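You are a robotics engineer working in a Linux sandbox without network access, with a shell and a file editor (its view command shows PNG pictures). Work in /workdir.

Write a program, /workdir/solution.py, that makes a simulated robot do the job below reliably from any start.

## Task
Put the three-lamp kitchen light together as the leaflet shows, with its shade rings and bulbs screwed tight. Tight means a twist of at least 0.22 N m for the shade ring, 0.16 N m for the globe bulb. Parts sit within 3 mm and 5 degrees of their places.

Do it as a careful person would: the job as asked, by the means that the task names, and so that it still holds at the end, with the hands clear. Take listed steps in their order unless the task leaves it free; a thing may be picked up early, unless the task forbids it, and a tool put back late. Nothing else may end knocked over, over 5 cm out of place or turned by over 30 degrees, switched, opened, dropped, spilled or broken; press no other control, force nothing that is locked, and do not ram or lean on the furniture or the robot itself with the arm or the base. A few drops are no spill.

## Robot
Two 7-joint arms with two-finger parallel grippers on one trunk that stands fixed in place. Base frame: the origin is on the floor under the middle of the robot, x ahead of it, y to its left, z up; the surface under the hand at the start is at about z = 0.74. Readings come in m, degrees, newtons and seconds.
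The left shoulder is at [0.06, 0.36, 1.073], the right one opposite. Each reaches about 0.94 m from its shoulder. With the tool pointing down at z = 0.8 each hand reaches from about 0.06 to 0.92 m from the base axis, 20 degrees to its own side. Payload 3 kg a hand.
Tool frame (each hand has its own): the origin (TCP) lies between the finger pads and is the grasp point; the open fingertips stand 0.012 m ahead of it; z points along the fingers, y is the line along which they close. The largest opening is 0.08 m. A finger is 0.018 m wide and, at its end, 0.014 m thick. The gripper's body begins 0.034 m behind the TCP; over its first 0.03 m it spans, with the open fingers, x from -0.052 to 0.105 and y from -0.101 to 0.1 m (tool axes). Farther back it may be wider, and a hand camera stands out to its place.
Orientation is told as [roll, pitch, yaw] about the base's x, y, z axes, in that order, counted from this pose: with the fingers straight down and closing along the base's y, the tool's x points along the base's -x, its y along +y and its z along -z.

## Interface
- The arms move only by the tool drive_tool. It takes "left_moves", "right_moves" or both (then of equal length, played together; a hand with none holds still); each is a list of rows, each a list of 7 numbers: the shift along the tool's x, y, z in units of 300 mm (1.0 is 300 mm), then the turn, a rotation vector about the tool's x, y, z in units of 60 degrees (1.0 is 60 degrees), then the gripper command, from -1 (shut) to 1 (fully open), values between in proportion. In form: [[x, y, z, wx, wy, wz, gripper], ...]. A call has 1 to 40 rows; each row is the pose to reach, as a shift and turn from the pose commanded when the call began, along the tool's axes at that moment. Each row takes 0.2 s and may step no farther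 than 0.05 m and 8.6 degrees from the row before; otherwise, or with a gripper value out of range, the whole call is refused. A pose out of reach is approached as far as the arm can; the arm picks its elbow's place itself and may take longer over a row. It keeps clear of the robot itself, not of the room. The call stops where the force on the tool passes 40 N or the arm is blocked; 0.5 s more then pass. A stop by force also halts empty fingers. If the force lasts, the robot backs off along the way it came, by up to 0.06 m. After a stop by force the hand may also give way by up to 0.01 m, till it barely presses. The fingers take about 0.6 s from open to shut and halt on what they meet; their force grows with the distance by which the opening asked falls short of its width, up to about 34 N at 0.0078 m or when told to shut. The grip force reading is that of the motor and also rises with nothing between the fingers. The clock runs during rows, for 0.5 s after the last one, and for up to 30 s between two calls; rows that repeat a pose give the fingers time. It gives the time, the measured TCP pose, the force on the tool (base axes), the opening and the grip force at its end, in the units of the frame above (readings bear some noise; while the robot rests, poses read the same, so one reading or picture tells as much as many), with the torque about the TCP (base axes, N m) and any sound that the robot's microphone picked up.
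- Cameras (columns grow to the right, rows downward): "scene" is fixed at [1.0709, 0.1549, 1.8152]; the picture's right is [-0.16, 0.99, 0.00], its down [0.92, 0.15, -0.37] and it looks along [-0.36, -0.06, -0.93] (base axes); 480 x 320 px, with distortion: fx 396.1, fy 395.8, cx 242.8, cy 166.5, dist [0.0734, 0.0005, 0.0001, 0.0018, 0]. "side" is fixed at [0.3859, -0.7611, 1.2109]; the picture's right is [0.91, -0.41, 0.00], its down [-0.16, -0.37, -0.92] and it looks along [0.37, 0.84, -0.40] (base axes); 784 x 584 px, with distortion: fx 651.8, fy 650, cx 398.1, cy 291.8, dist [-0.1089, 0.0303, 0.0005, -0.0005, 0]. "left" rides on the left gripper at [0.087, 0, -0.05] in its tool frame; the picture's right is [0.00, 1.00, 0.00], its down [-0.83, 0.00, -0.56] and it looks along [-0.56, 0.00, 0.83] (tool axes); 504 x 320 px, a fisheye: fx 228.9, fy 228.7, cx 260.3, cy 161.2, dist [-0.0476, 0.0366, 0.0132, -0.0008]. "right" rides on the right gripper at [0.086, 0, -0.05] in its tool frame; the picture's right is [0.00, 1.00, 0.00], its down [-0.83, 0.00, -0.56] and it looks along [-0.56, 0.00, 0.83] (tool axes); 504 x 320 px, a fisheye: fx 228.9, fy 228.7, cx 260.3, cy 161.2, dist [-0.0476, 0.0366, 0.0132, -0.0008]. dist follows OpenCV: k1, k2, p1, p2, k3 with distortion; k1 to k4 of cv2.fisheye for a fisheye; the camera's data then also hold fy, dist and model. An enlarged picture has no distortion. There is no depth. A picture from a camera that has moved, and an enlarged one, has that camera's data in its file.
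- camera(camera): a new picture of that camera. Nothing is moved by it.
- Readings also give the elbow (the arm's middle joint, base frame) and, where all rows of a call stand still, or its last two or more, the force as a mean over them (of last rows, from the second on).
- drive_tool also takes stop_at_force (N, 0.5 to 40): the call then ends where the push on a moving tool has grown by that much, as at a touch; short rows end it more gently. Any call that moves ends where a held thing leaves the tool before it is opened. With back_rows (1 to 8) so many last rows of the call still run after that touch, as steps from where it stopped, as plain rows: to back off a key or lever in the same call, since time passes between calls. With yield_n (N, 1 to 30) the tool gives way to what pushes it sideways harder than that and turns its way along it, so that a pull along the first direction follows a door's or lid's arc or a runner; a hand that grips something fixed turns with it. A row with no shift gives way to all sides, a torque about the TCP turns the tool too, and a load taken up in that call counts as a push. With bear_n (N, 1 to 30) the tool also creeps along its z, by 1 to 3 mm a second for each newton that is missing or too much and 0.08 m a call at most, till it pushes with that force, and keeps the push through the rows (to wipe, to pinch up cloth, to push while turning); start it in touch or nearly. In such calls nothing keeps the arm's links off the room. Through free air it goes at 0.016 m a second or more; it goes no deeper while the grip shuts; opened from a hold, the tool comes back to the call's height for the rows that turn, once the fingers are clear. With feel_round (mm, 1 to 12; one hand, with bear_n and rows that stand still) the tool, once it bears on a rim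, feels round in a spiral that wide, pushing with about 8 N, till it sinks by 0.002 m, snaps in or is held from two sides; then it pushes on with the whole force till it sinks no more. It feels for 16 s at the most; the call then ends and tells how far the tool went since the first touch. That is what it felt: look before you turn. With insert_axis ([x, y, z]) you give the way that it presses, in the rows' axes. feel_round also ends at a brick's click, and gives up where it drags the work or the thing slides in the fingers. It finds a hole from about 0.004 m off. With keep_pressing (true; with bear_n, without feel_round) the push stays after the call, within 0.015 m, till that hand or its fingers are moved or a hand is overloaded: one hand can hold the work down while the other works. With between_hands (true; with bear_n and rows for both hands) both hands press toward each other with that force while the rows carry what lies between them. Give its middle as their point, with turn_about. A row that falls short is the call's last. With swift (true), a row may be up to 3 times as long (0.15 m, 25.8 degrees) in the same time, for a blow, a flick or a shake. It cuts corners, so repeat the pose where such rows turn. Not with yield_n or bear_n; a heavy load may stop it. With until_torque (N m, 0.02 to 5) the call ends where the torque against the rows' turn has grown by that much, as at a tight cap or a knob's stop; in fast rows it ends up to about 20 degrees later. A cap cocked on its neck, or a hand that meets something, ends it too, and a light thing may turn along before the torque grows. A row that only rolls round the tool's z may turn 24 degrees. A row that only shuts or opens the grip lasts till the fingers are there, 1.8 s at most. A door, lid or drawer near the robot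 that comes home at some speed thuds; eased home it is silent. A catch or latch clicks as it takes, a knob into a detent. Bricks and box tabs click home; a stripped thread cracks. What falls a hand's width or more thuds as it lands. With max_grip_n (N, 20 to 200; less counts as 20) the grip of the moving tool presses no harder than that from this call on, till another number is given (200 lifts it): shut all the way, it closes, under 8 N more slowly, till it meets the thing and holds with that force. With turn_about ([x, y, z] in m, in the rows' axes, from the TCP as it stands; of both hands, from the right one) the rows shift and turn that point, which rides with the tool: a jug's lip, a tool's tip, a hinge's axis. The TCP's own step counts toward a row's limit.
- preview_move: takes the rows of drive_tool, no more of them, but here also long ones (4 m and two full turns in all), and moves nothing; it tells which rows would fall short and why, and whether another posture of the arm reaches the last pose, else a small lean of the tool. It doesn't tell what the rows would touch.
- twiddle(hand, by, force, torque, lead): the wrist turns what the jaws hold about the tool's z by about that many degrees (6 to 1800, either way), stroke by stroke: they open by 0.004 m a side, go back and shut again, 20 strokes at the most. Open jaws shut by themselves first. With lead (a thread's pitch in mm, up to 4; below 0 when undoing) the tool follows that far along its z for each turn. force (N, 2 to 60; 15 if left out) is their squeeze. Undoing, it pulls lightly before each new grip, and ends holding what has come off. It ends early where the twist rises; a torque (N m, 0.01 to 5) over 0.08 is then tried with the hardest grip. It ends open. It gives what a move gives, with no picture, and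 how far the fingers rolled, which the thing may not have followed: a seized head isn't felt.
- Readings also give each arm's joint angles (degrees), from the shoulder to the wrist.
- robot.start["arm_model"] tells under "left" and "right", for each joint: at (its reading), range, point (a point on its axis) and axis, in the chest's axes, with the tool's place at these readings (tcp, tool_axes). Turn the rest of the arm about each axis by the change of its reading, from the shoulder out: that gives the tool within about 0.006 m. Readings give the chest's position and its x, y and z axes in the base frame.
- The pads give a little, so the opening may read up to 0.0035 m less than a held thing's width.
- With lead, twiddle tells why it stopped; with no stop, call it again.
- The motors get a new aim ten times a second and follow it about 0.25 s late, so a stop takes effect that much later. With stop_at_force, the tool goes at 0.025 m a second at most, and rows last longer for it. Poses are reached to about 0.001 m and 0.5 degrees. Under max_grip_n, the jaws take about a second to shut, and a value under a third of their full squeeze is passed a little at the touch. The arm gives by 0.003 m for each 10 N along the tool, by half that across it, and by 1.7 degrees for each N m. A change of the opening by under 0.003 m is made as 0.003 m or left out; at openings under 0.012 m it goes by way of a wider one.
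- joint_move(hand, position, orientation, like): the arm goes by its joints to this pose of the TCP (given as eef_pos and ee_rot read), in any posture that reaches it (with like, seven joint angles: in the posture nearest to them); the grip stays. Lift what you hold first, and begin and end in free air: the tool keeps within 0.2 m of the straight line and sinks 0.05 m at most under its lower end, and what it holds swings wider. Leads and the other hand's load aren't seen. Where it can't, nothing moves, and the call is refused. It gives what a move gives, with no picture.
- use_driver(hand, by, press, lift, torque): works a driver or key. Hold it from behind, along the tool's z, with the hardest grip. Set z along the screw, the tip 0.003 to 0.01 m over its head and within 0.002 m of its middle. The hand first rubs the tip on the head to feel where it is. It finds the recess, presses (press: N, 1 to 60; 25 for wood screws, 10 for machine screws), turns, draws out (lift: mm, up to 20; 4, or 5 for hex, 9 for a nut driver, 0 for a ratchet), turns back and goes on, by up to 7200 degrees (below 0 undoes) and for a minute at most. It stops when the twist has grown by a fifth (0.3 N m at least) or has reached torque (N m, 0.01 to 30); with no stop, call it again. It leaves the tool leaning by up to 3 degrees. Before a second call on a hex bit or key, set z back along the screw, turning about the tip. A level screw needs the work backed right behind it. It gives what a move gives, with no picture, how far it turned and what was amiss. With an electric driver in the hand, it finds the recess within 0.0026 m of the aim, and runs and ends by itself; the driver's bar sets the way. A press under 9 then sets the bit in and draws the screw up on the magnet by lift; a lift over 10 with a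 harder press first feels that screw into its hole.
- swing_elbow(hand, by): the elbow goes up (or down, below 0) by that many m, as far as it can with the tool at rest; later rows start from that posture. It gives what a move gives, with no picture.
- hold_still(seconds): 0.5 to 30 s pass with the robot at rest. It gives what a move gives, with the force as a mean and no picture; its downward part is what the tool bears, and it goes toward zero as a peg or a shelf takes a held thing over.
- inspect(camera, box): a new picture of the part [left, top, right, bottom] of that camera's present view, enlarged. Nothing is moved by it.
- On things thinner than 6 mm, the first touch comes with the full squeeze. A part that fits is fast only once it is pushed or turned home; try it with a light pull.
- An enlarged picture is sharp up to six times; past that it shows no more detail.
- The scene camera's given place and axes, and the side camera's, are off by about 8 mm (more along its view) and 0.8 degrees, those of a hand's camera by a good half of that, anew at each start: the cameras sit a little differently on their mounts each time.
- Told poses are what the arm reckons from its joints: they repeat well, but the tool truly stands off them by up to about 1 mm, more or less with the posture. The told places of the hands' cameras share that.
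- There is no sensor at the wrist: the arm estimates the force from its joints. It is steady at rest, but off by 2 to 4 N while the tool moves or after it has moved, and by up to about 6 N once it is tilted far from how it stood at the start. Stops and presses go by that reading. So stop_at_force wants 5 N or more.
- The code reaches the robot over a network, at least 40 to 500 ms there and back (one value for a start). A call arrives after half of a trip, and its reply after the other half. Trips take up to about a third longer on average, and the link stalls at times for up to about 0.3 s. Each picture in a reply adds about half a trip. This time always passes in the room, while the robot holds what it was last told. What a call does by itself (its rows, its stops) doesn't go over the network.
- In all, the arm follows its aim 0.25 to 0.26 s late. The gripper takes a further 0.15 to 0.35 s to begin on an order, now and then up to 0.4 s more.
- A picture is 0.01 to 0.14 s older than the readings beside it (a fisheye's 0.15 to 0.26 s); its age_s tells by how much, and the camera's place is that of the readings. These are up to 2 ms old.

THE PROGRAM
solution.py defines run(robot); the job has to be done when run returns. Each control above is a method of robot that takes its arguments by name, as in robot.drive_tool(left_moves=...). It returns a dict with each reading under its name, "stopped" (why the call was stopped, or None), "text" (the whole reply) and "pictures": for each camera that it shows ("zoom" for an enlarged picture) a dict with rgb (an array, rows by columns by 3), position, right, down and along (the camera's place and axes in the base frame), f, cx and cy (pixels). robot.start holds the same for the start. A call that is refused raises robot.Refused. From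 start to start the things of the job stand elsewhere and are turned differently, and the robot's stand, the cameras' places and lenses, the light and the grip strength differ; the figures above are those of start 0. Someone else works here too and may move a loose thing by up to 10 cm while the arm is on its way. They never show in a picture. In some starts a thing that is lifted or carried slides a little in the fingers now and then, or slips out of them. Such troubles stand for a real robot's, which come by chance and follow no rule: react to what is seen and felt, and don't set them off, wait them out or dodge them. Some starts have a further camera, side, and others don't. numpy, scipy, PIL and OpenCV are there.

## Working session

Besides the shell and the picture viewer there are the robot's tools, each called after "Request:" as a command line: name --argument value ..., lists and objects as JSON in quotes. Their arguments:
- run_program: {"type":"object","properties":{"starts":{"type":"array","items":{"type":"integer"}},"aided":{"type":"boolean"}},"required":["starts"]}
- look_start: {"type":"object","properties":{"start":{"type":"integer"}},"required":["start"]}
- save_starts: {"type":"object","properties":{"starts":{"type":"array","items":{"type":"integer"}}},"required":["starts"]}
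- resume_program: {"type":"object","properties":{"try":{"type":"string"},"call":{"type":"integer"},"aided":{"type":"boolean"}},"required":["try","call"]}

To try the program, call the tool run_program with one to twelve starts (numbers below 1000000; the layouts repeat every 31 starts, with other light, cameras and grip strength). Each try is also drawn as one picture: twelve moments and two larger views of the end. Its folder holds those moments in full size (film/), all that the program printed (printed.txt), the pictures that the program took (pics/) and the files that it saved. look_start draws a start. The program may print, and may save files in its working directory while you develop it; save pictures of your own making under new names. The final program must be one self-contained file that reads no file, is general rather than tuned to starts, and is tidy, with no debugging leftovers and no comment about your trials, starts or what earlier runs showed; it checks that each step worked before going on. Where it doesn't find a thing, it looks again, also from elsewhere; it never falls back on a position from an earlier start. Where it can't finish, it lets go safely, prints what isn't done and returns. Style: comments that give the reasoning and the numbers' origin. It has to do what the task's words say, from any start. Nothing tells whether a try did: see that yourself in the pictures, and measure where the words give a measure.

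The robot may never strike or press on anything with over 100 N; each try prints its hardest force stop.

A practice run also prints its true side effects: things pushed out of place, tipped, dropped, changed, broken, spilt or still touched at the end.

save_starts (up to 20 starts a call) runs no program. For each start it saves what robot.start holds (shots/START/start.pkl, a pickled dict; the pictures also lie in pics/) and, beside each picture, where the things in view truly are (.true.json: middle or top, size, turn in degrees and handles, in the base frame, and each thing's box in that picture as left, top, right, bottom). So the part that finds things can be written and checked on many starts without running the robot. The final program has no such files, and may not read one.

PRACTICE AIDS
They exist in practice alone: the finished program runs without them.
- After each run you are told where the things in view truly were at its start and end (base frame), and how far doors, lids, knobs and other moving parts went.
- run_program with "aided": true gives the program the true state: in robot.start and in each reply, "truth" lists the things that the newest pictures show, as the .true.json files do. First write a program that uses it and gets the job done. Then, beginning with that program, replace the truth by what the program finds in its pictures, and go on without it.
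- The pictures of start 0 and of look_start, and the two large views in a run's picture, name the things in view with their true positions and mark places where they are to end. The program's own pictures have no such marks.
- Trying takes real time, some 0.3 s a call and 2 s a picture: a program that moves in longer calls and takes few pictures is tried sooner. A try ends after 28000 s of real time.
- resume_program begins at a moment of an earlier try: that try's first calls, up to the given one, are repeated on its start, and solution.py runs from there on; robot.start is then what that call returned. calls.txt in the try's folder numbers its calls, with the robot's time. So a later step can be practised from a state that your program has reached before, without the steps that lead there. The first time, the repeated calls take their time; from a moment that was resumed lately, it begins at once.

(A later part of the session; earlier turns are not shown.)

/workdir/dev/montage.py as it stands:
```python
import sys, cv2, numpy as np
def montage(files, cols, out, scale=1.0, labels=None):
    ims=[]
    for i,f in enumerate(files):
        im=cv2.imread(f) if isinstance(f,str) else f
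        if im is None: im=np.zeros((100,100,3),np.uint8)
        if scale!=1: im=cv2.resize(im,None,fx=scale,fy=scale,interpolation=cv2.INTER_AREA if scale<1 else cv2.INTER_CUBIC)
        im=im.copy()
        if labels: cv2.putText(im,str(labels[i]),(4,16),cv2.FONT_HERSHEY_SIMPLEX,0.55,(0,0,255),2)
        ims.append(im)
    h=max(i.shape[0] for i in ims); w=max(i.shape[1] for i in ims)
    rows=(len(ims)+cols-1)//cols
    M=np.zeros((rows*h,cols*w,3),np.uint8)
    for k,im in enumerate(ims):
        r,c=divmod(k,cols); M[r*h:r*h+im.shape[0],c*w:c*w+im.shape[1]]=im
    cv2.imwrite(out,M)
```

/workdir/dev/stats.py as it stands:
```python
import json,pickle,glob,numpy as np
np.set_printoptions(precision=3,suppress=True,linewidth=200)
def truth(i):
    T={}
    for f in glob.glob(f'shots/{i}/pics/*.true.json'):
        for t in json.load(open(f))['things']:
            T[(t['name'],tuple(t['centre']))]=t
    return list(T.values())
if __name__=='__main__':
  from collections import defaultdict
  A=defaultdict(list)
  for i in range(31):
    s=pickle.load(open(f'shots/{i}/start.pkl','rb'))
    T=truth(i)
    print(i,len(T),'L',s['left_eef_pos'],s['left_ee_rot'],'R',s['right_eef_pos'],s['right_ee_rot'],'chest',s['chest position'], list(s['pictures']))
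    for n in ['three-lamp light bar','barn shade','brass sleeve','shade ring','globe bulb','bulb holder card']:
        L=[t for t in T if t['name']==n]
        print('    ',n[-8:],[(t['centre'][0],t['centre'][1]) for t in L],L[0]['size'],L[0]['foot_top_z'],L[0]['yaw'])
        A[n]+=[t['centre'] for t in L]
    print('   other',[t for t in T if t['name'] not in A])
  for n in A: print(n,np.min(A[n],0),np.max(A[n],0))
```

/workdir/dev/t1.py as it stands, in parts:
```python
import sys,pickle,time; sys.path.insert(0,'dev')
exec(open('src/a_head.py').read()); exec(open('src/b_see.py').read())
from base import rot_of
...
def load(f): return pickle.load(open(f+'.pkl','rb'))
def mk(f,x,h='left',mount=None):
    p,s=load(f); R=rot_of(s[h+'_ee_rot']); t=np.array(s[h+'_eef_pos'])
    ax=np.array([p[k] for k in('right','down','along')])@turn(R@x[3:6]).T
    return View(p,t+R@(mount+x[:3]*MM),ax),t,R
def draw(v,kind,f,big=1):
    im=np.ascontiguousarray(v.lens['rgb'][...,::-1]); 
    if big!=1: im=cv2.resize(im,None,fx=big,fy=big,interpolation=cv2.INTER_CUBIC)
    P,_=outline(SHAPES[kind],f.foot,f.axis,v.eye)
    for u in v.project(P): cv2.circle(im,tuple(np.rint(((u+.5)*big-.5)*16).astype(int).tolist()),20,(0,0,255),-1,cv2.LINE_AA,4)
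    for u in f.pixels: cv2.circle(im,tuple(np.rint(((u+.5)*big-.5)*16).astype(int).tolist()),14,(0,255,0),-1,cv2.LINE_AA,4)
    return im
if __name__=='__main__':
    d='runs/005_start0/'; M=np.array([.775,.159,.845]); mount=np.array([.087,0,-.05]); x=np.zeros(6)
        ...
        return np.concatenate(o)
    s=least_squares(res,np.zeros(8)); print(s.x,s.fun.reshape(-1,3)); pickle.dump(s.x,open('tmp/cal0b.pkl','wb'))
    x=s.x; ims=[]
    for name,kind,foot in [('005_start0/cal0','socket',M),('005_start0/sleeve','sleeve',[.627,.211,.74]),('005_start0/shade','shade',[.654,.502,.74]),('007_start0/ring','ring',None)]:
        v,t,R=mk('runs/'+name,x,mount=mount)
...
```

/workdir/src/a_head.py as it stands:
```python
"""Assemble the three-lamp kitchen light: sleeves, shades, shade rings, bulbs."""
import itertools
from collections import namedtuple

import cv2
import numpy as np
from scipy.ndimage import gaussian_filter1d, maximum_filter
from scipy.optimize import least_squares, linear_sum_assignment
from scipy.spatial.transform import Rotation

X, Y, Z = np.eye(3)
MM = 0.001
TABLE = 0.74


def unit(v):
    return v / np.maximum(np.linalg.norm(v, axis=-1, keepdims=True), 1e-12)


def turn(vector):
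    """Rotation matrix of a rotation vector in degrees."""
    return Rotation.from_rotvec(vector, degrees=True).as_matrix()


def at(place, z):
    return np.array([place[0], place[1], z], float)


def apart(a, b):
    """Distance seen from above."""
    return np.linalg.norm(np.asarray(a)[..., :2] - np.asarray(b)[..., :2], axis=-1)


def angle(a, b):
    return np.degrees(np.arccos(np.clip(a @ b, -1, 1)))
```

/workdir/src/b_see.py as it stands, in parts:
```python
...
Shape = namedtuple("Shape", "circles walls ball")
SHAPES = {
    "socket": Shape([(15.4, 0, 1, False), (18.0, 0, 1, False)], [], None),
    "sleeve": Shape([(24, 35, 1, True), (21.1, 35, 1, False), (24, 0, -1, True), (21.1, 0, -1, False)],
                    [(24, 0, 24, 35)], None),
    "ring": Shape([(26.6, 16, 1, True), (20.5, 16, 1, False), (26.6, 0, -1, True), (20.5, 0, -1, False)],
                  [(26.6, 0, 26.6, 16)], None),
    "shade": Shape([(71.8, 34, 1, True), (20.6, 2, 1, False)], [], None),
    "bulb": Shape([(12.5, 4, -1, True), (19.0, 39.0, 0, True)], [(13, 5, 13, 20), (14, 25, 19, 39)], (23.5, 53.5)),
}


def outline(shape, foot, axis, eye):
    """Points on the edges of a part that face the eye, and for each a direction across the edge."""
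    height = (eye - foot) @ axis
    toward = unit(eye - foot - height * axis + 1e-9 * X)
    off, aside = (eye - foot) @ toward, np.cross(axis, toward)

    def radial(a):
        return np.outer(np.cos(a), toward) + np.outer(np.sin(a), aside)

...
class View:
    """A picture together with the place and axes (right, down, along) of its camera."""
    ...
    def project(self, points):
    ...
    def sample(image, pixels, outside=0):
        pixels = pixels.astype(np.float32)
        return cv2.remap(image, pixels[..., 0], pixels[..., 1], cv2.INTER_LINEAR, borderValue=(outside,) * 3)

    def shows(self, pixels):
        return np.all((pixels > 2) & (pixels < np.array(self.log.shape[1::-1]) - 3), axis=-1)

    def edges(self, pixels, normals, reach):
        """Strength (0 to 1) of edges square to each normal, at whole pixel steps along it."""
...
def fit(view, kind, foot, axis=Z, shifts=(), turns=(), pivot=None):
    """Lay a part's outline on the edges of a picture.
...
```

View /workdir/tmp/m.png

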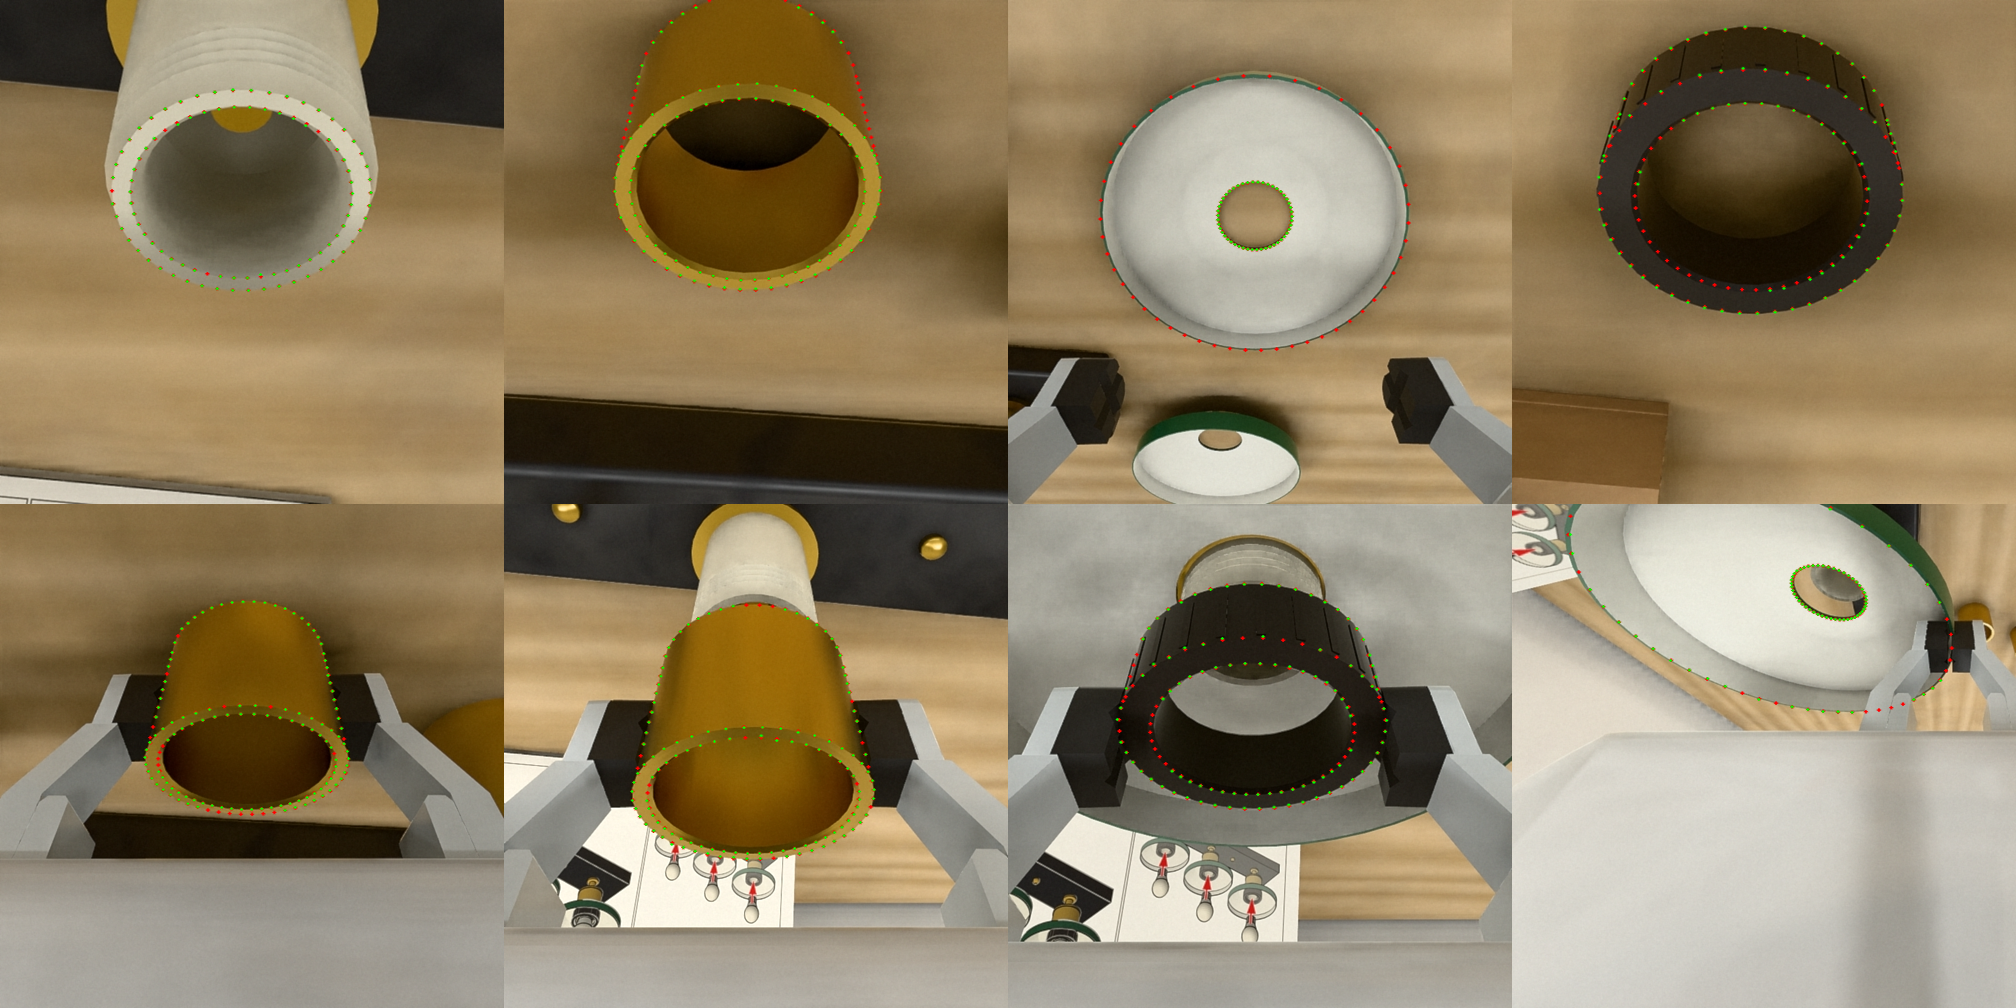

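```bash
cd /workdir && cat > dev/t2.py <<'EOF'
exec(open('dev/t1.py').read().split("if __name__")[0])
x=pickle.load(open('tmp/cal0b.pkl','rb')); mount=np.array([.087,0,-.05])
def scan(v,foot,axis,r,z,end,outer,w=1.5):
    out=[]
    for rr in np.arange(r-w,r+w,0.1):
        P,A=outline(Shape([(rr,z,end,outer)],[],None),foot,axis,v.eye); u=v.project(P); n=unit(v.project(P+MM*A)-u); ok=v.shows(u)
        out.append((v.edges(u[ok],n[ok],1)[:,1].mean(),rr))
    o=np.array(out); k=[i for i in range(1,len(o)-1) if o[i,0]>=o[i-1,0] and o[i,0]>=o[i+1,0]]
    return [(round(o[i,1],1),round(o[i,0],2)) for i in k]
for name,kind,foot in [('005_start0/sleeve','sleeve',[.6267,.2111,.74]),('005_start0/shade','shade',[.6541,.5014,.74]),('007_start0/ring','ring',[.583,-.163,.74])]:
    v,t,R=mk('runs/'+name,x,mount=mount)
    for c in SHAPES[kind].circles[:3]: print(kind,c,scan(v,np.array(foot),Z,*c))
ims=[]
for s in(17,19,24):
    v,t,R=mk(f'runs/011_start{s}/bulb_over',np.zeros(6),'right',np.array([.086,0,-.05]))
    SHAPES['ball']=Shape([(10,53.5,-1,False)],[],(23.5,53.5))
    f=fit(v,'ball',t+.0535*R[:,2],-R[:,2],shifts=[.008*X,.008*Y,.008*Z]); print(R.T@(f.foot-t),f.support)
    im=draw(v,'ball',f,2)
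    for z in range(0,45,5):
        P,_=outline(Shape([(13 if z<25 else 13+(z-22)*.36,z,0,True)],[],None),f.foot,f.axis,v.eye)
        for u in v.project(P): cv2.circle(im,tuple(np.rint((u+.5)*2).astype(int).tolist()),2,(255,0,0) if z%10 else (0,0,255),-1)
    ims.append(im[:650,200:850])
montage(ims,3,'tmp/m.png')
EOF
python3 dev/t2.py
```

```text
sleeve (24, 35, 1, True) [(np.float64(22.6), np.float64(0.07)), (np.float64(23.9), np.float64(0.8)), (np.float64(25.1), np.float64(0.11))]
sleeve (21.1, 35, 1, False) [(np.float64(21.1), np.float64(0.86))]
sleeve (24, 0, -1, True) [(np.float64(23.8), np.float64(0.72)), (np.float64(25.0), np.float64(0.31))]
shade (71.8, 34, 1, True) [(np.float64(70.6), np.float64(0.86)), (np.float64(72.0), np.float64(0.8))]
shade (20.6, 2, 1, False) [(np.float64(20.6), np.float64(0.92))]
ring (26.6, 16, 1, True) [(np.float64(26.9), np.float64(0.81))]
ring (20.5, 16, 1, False) [(np.float64(19.4), np.float64(0.46)), (np.float64(21.0), np.float64(0.76))]
ring (26.6, 0, -1, True) [(np.float64(25.4), np.float64(0.23)), (np.float64(25.6), np.float64(0.23)), (np.float64(26.0), np.float64(0.32)), (np.float64(26.8), np.float64(0.84)), (np.float64(27.8), np.float64(0.32))]
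[0.0081 0.0003 0.0489] 0.9736842105263158
[0.0006 0.0015 0.0528] 0.868421052631579
[ 0.0059 -0.0026  0.0476] 0.9473684210526315
```

View /workdir/tmp/m.png

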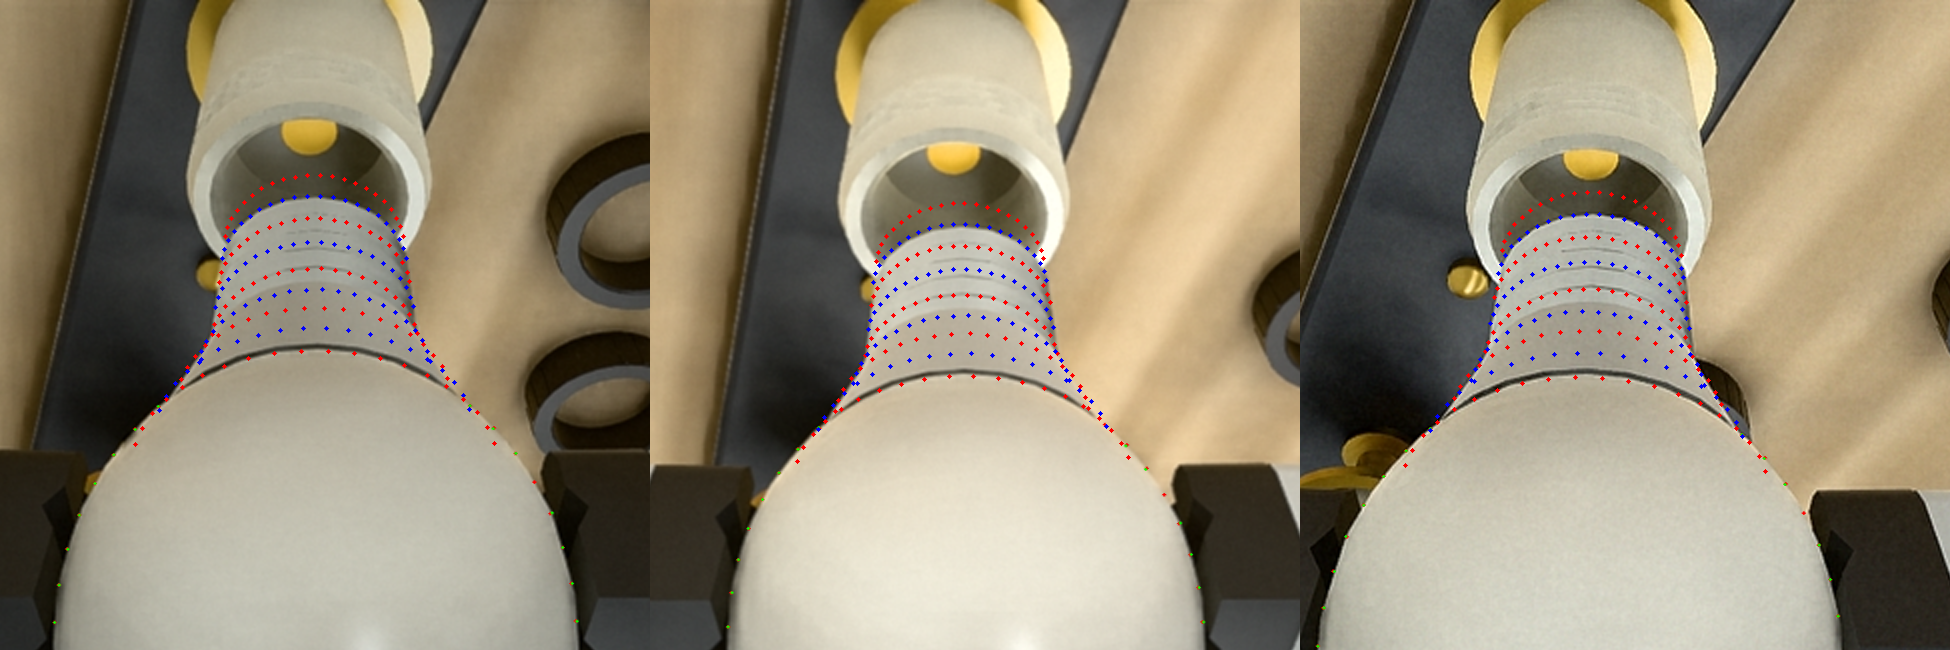

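```bash
cd /workdir && python3 - <<'EOF'
s=open('src/b_see.py').read()
a=s.index('SHAPES = {'); b=s.index('def outline')
s=s[:a]+'''SHAPES = {
    "socket": Shape([(15.4, 0, 1, False), (18.0, 0, 1, False)], [], None),
    "sleeve": Shape([(23.9, 35, 1, True), (21.1, 35, 1, False), (23.9, 0, -1, True), (21.1, 0, -1, False)],
                    [(23.9, 0, 23.9, 35)], None),
    "ring": Shape([(26.9, 16, 1, True), (21.0, 16, 1, False), (26.9, 0, -1, True), (21.0, 0, -1, False)],
                  [(26.9, 0, 26.9, 16)], None),
    "shade": Shape([(72.0, 34, 1, True), (70.6, 34, 1, False), (20.6, 2, 1, False)], [], None),
    "bulb": Shape([(13.0, 5, -1, True), (19.3, 39.3, 0, True)],
                  [(12.8, 6, 12.8, 22), (13.5, 25, 18.8, 39)], (23.5, 53.5)),
}


'''+s[b:]
open('src/b_see.py','w').write(s)
EOF
cat > dev/t3.py <<'EOF'
exec(open('dev/t1.py').read().split("if __name__")[0])
from stats import truth
import matplotlib
EOF
cat > dev/t3.py <<'EOF'
exec(open('dev/t1.py').read().split("if __name__")[0])
from stats import truth
gx=np.arange(.5,1.02,.002); gy=np.arange(-.55,.7,.002)
G=np.stack(np.meshgrid(gx,gy,indexing='ij'),-1)
def flat(v,z): return v.sample(v.log,v.project(np.dstack([G,np.full(G.shape[:2],z)])),np.nan)
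ims=[]
for i,h in[(8,'left'),(14,'left'),(18,'right'),(2,'right'),(9,'scene')]:
    v=View(pickle.load(open(f'shots/{i}/start.pkl','rb'))['pictures'][h])
    F=flat(v,.75); wood=np.nanmedian(F[40:200].reshape(-1,3),0); D=np.nan_to_num(F-wood)
    L=D.mean(2); Q=D[...,2]-D[...,0]; H=D[...,1]-D[...,0]
    print(i,h,np.exp(wood)-20)
    for a,k in((L,1),(Q,2),(H,4)): ims.append(cv2.applyColorMap(np.clip(128+a*k*127,0,255).astype(np.uint8),cv2.COLORMAP_JET))
montage(ims,3,'tmp/m.png')
EOF
python3 dev/t3.py
```

```text
8 left [170.516 126.042  82.722]
14 left [145.523 121.825  82.821]
18 right [159.959 141.565 109.028]
2 right [129.079 103.887  70.597]
9 scene [178.972 150.622 111.6  ]
```

View /workdir/tmp/m.png

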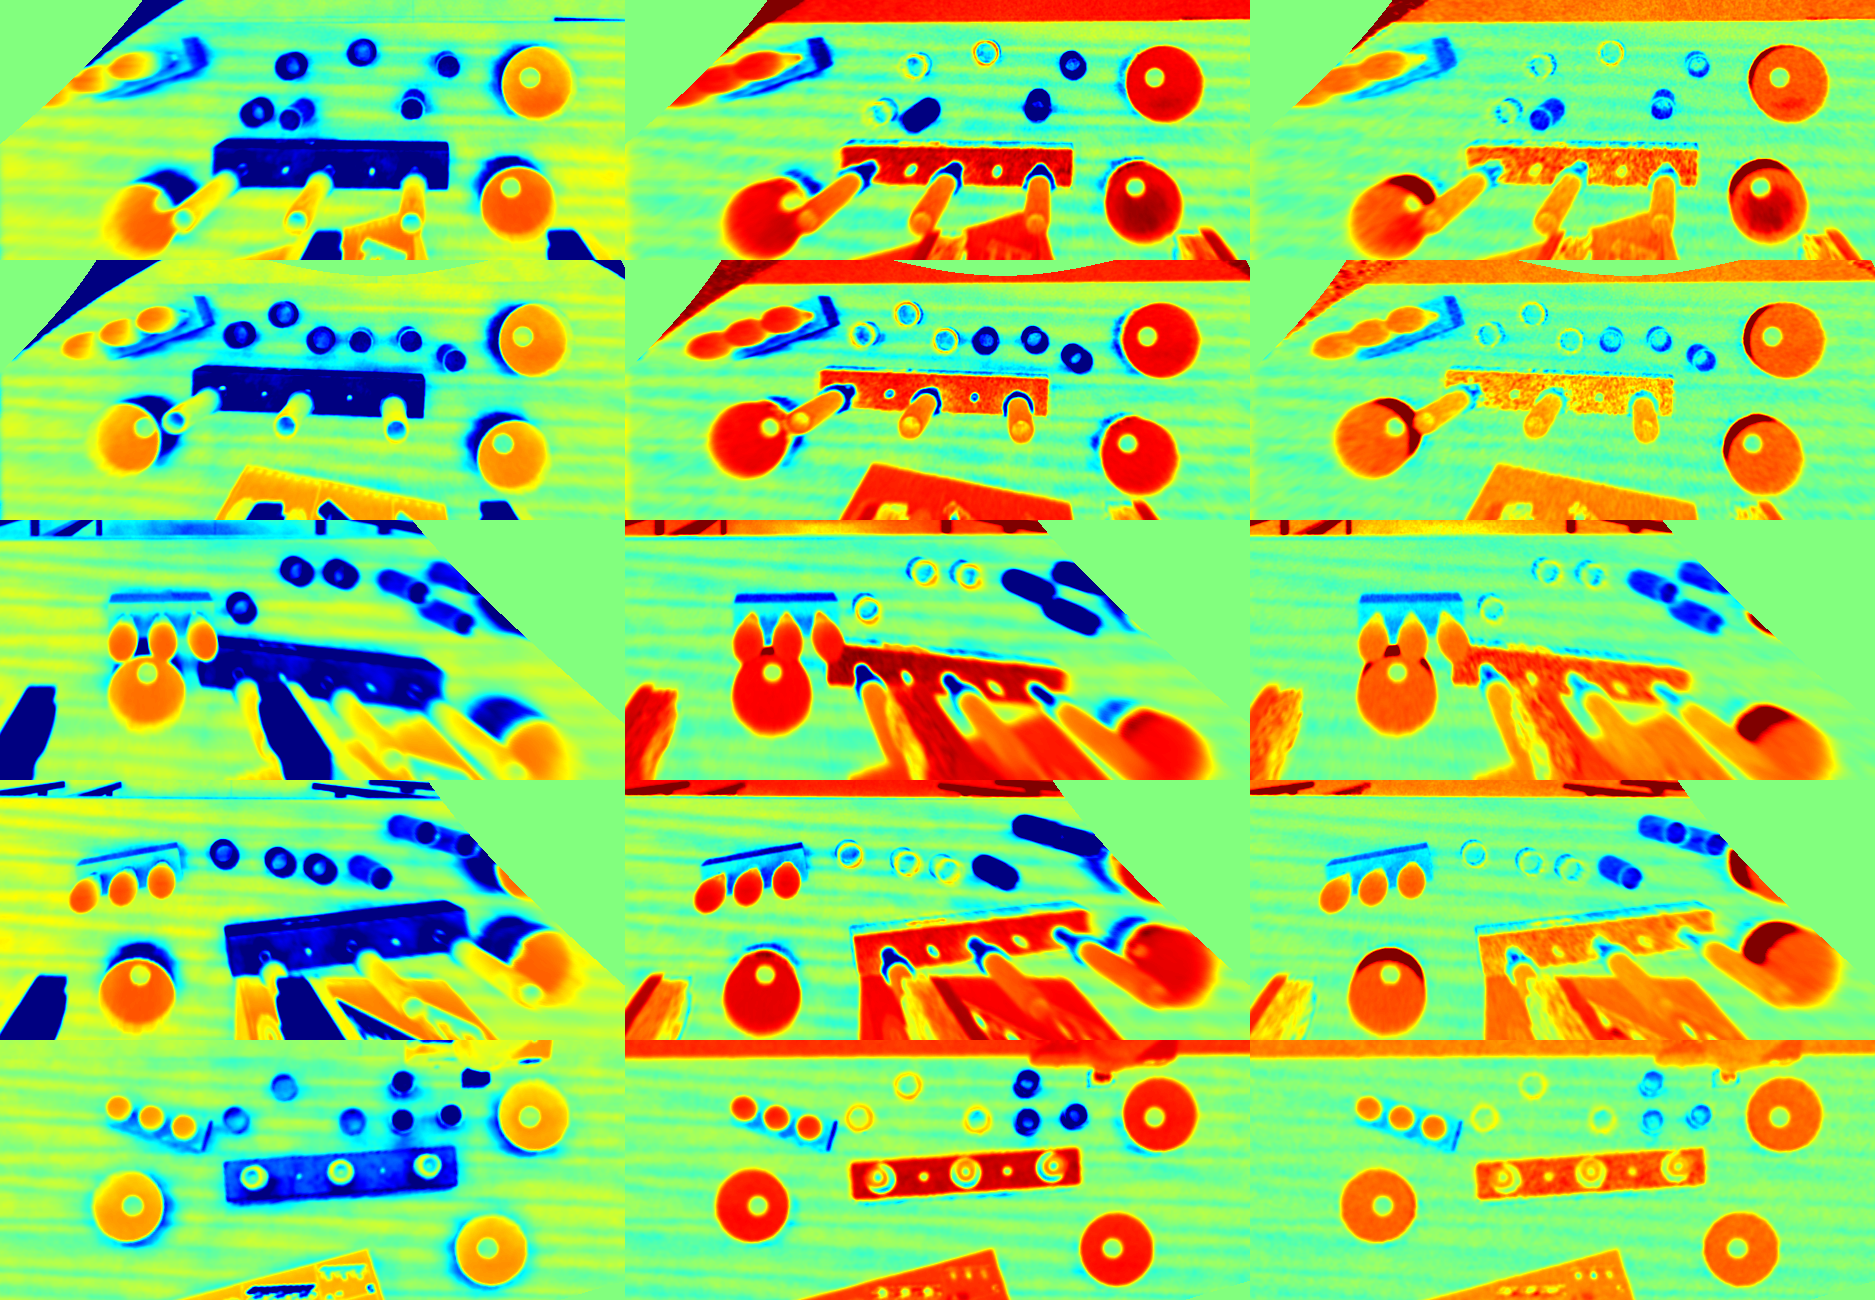

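```bash
cd /workdir && cat > src/c_find.py <<'EOF'

CELL = 0.002  # of the map of the table; it covers all that the arms reach
GRID = np.stack(np.meshgrid(np.arange(0.48, 1.04, CELL), np.arange(-0.62, 0.72, CELL), indexing="ij"), -1)

# What colour a part shows in level bands round its axis: (colour, height, radii, weight), in mm.
BANDS = {
    "sleeve": [("brass", 35, 10, 23, 0.6), ("brass", 2, 17, 23, 0.4), ("brass", 17, 40, 50, -1)],
    "ring": [("dark", 16, 20, 27, 0.6), ("dark", 1, 20, 27, 0.4), ("dark", 8, 37, 46, -1), ("dark", 8, 0, 7, -0.1)],
    "shade": [("white", 34, 45, 70, 1), ("white", 2, 0, 17, -0.3), ("white", 34, 76, 90, -0.7)],
    "bulb": [("white", 53, 0, 22, 1), ("white", 53, 28, 38, -0.7)],
}


def ramp(value, low, high):
    return np.clip((value - low) / (high - low), 0, 1)


class Map:
    """A wide picture, sorted into colours and laid flat at any height.

    Colours are taken against the wood, which fills most of the view, so that the light drops out.
    Against it brass has 0.5 less blue on the log scale, white 0.35 more, and black is 1.0 darker.
    """

    def __init__(self, view):
        self.view, self.pixels = view, {}
        table = view.sample(view.log, self.level(TABLE), np.nan)[(GRID[..., 0] > 0.58) & (GRID[..., 0] < 0.9)]
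        change = view.log - np.nanmedian(table, axis=0)
        light, blue = change.mean(2), change[..., 2] - change[..., 0]
        brass = ramp(-blue, 0.15, 0.35)
        self.colours = {
            "brass": brass,
            "dark": ramp(-light, 0.3, 0.7) * (1 - brass),
            "white": ramp(blue, 0.1, 0.25) * ramp(light, -0.3, 0),
            "wood": ramp(-np.abs(blue), -0.22, -0.12) * ramp(light, -0.7, -0.5),
        }

    def level(self, z):
        if z not in self.pixels:
            self.pixels[z] = self.view.project(np.dstack([GRID, np.full(GRID.shape[:2], z)]))
        return self.pixels[z]

    def flat(self, colour, z):
        return self.view.sample(self.colours[colour], self.level(z))

    def parts(self, kind, z):
        """Upright parts with their foot at height z, as (score, foot): found by colour, checked by outline."""
        radius = np.hypot(*np.mgrid[-45:46, -45:46]) * CELL / MM
        score = 0
        for colour, height, inner, outer, weight in BANDS[kind]:
            band = ((radius >= inner) & (radius <= outer)).astype(np.float32)
            score = score + weight * cv2.filter2D(self.flat(colour, z + height * MM), -1, band / band.sum())
        found = []
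        for cell in np.argwhere((score == maximum_filter(score, 21)) & (score > 0.4)):
            foot = at(GRID[tuple(cell)], z)
            if angle(unit(self.view.eye - foot), Z) < 55:  # flatter views smear the parts into each other
                result = fit(self.view, kind, foot, shifts=[0.005 * X, 0.005 * Y, 0.006 * unit(self.view.eye - foot)])
                found.append((score[tuple(cell)], result.support, at(result.foot, z)))
        return found

    def bar(self):
        """Middle and direction of the bar: a dark field of 460 x 80 mm, 22 mm high."""
        dark = self.flat("dark", TABLE + 0.022)
        rows, columns = dark.shape
        best = (0, None, None)
        for degrees in range(-90, 90, 2):
            warp = cv2.getRotationMatrix2D((columns / 2, rows / 2), degrees, 1)
            warp[1, 2] += (columns - rows) / 2
            turned = cv2.warpAffine(dark, warp, (columns, columns))
            score = 2.2 * cv2.blur(turned, (231, 41)) - 1.2 * cv2.blur(turned, (251, 61))
            _, peak, _, place = cv2.minMaxLoc(score)
            if peak > best[0]:
                column, row = cv2.invertAffineTransform(warp) @ [*place, 1]
                best = (peak, GRID[0, 0] + CELL * np.array([row, column]), turn(-degrees * Z) @ Y)
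        return best

EOF
cat > dev/t4.py <<'EOF'
exec(open('dev/t1.py').read().split("if __name__")[0]); exec(open('src/c_find.py').read())
from stats import truth
N={'sleeve':'brass sleeve','ring':'shade ring','shade':'barn shade','bulb':'globe bulb'}
from collections import defaultdict
for cams in(('left','right'),('scene',)):
  TP=defaultdict(list);FP=defaultdict(list);FN=defaultdict(list);B=[]
  for i in range(31):
    S=pickle.load(open(f'shots/{i}/start.pkl','rb')); T=truth(i)
    for h in cams:
        t0=time.time(); v=View(S['pictures'][h]); m=Map(v)
        for k in N:
            F=m.parts(k,.744 if k=='bulb' else .74); G=[np.array(t['centre']) for t in T if t['name']==N[k]]; lim=.015 if h!='scene' else .04
            for s,u,p in F:
                d=min(apart(p,g) for g in G)
                (TP if d<lim else FP)[k].append((round(float(s),2),round(float(u),2),round(d*1e3),i,h[0],*np.round(p[:2],2).tolist()))
            for g in G:
                if angle(unit(v.eye-g),Z)<48 and not any(apart(p,g)<lim for _,_,p in F): FN[k].append((i,h[0],*g[:2].tolist()))
        t1=time.time()
        if h!='right':
            b=[t for t in T if t['name'].startswith('three')][0]; s,c,u=m.bar(); B.append((s,*(c-b['centre'][:2])*1e3,np.degrees(np.arctan2(-u[1],-u[0]))-b['yaw']))
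  print(cams,t1-t0,time.time()-t1)
  for k in N:
    A=np.array([t[:3] for t in TP[k]]); print(k,len(A),'TP pct',np.percentile(A,[0,5,50,100],axis=0).T.tolist()); print('  FP',len(FP[k]),sorted(FP[k],key=lambda t:-t[0]*t[1])[:7]); print('  FN',len(FN[k]),FN[k][:8])
  print(np.percentile(B,[0,10,50,90,100],axis=0).T)
EOF
python3 dev/t4.py
```

```text
('left', 'right') 0.3440370559692383 2.384185791015625e-06
sleeve 92 TP pct [[0.58, 0.7054999999999999, 0.945, 0.99], [0.35, 0.40549999999999997, 0.51, 0.7], [0.0, 2.0999999999999996, 8.0, 15.0]]
  FP 57 [(0.96, 0.64, 19, 22, 'l', 0.7, 0.33), (0.85, 0.67, 23, 14, 'r', 0.67, 0.19), (0.96, 0.59, 19, 22, 'l', 0.7, 0.2), (0.84, 0.67, 17, 26, 'r', 0.6, 0.22), (0.8, 0.7, 20, 21, 'r', 0.6, 0.22), (0.92, 0.59, 17, 24, 'l', 0.68, 0.36), (0.96, 0.56, 15, 22, 'l', 0.62, 0.36)]
  FN 14 [(3, 'r', 0.622, 0.176), (4, 'l', 0.702, 0.248), (8, 'l', 0.72, 0.039), (11, 'l', 0.654, 0.178), (22, 'l', 0.609, 0.353), (22, 'l', 0.685, 0.322), (22, 'l', 0.685, 0.198), (24, 'l', 0.666, 0.362)]
ring 173 TP pct [[0.64, 0.71, 0.79, 0.92], [0.35, 0.41, 0.53, 0.66], [0.0, 2.0, 6.0, 14.0]]
  FP 193 [(0.7, 0.71, 23, 25, 'r', 0.67, 0.11), (0.75, 0.64, 17, 22, 'r', 0.61, 0.14), (0.79, 0.6, 16, 25, 'r', 0.63, 0.02), (0.79, 0.59, 15, 25, 'r', 0.69, -0.07), (0.78, 0.58, 17, 15, 'r', 0.62, 0.11), (0.79, 0.55, 16, 22, 'r', 0.69, -0.02), (0.72, 0.6, 24, 4, 'l', 0.66, -0.09)]
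  FN 5 [(4, 'l', 0.659, 0.015), (15, 'r', 0.621, 0.093), (22, 'r', 0.68, -0.034), (25, 'r', 0.684, -0.08), (28, 'l', 0.693, -0.081)]
shade 84 TP pct [[0.61, 0.653, 0.96, 1.0], [0.52, 0.633, 0.81, 0.96], [0.0, 2.0, 5.0, 11.0]]
  FP 25 [(0.49, 0.26, 389, 30, 'r', 0.86, 0.11), (0.42, 0.3, 184, 27, 'r', 0.9, -0.12), (0.4, 0.31, 315, 23, 'l', 0.95, 0.03), (0.4, 0.3, 325, 5, 'l', 0.94, 0.15), (0.5, 0.24, 304, 24, 'r', 0.84, 0.18), (0.43, 0.27, 285, 10, 'l', 1.03, 0.25), (0.42, 0.26, 327, 1, 'l', 0.91, 0.15)]
  FN 0 []
bulb 124 TP pct [[0.69, 0.733, 0.965, 1.0], [0.38, 0.4815, 0.65, 1.0], [1.0, 2.0, 5.0, 15.0]]
  FP 1348 [(0.73, 0.72, 15, 20, 'l', 0.61, -0.23), (0.73, 0.6, 357, 26, 'r', 0.82, 0.14), (0.85, 0.47, 175, 30, 'l', 0.81, -0.08), (0.73, 0.53, 185, 5, 'l', 0.79, -0.1), (0.71, 0.53, 315, 9, 'r', 0.79, 0.12), (0.72, 0.52, 350, 30, 'r', 0.8, 0.11), (0.72, 0.51, 272, 1, 'r', 0.87, -0.02)]
  FN 0 []
[[  1.061   1.072   1.127   1.159   1.169]
 [-27.699 -20.27  -11.859  -6.122  -4.217]
 [-11.029  -7.771  -1.      4.079  10.282]
 [ -2.     -2.     -1.      1.      1.   ]]
('scene',) 0.4459712505340576 0.277801513671875
sleeve 87 TP pct [[0.51, 0.623, 0.9, 0.99], [0.22, 0.29, 0.42, 0.63], [1.0, 3.3, 13.0, 37.0]]
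  FP 26 [(0.95, 0.36, 40, 17, 's', 0.59, 0.21), (0.64, 0.44, 437, 14, 's', 0.67, -0.27), (0.95, 0.27, 41, 17, 's', 0.64, 0.28), (0.55, 0.43, 443, 27, 's', 0.68, -0.18), (0.5, 0.46, 498, 2, 's', 0.72, -0.32), (0.45, 0.49, 460, 12, 's', 0.68, -0.29), (0.54, 0.39, 473, 25, 's', 0.66, -0.3)]
  FN 6 [(14, 's', 0.655, 0.265), (17, 's', 0.644, 0.243), (17, 's', 0.601, 0.167), (20, 's', 0.629, 0.335), (23, 's', 0.67, 0.345), (23, 's', 0.62, 0.176)]
ring 93 TP pct [[0.48, 0.566, 0.77, 0.92], [0.45, 0.48, 0.6, 0.63], [1.0, 2.6000000000000005, 14.0, 39.0]]
  FP 103 [(0.58, 0.62, 136, 1, 's', 0.55, 0.17), (0.81, 0.4, 324, 4, 's', 0.49, -0.34), (0.62, 0.51, 273, 17, 's', 0.52, 0.34), (0.69, 0.42, 285, 17, 's', 0.52, -0.33), (0.8, 0.32, 288, 13, 's', 0.49, 0.35), (0.55, 0.42, 138, 25, 's', 0.58, 0.2), (0.62, 0.35, 345, 14, 's', 0.48, -0.38)]
  FN 0 []
shade 90 TP pct [[0.42, 0.9125, 0.98, 1.0], [0.42, 0.769, 0.92, 1.0], [1.0, 2.0, 12.0, 39.0]]
  FP 32 [(0.52, 0.31, 293, 11, 's', 1.04, 0.04), (0.54, 0.29, 370, 14, 's', 0.48, -0.37), (0.46, 0.31, 283, 23, 's', 1.01, -0.03), (0.41, 0.32, 291, 12, 's', 0.61, -0.27), (0.46, 0.28, 381, 10, 's', 1.04, -0.03), (0.46, 0.28, 364, 18, 's', 1.01, 0.11), (0.53, 0.24, 336, 18, 's', 0.47, -0.21)]
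  FN 3 [(5, 's', 0.638, 0.464), (8, 's', 0.655, 0.508), (16, 's', 0.671, 0.515)]
bulb 93 TP pct [[0.6, 0.8280000000000001, 0.97, 0.99], [0.24, 0.63, 0.76, 1.0], [1.0, 3.0, 14.0, 37.0]]
  FP 1455 [(0.7, 0.92, 270, 8, 's', 0.84, -0.06), (0.68, 0.87, 472, 29, 's', 0.73, 0.28), (0.65, 0.88, 326, 29, 's', 0.76, 0.12), (0.63, 0.9, 281, 21, 's', 0.81, 0.07), (0.62, 0.89, 295, 5, 's', 0.78, 0.08), (0.66, 0.83, 387, 8, 's', 0.84, 0.11), (0.67, 0.8, 471, 3, 's', 0.76, 0.26)]
  FN 1 [(16, 's', 0.678, -0.228)]
[[   0.699    0.895    1.103    1.131    1.138]
 [ -19.781   -7.186    2.165   15.219   51.   ]
 [-716.     -16.856   -2.827   13.      31.803]
 [  -2.      -1.       0.       1.      91.   ]]
```

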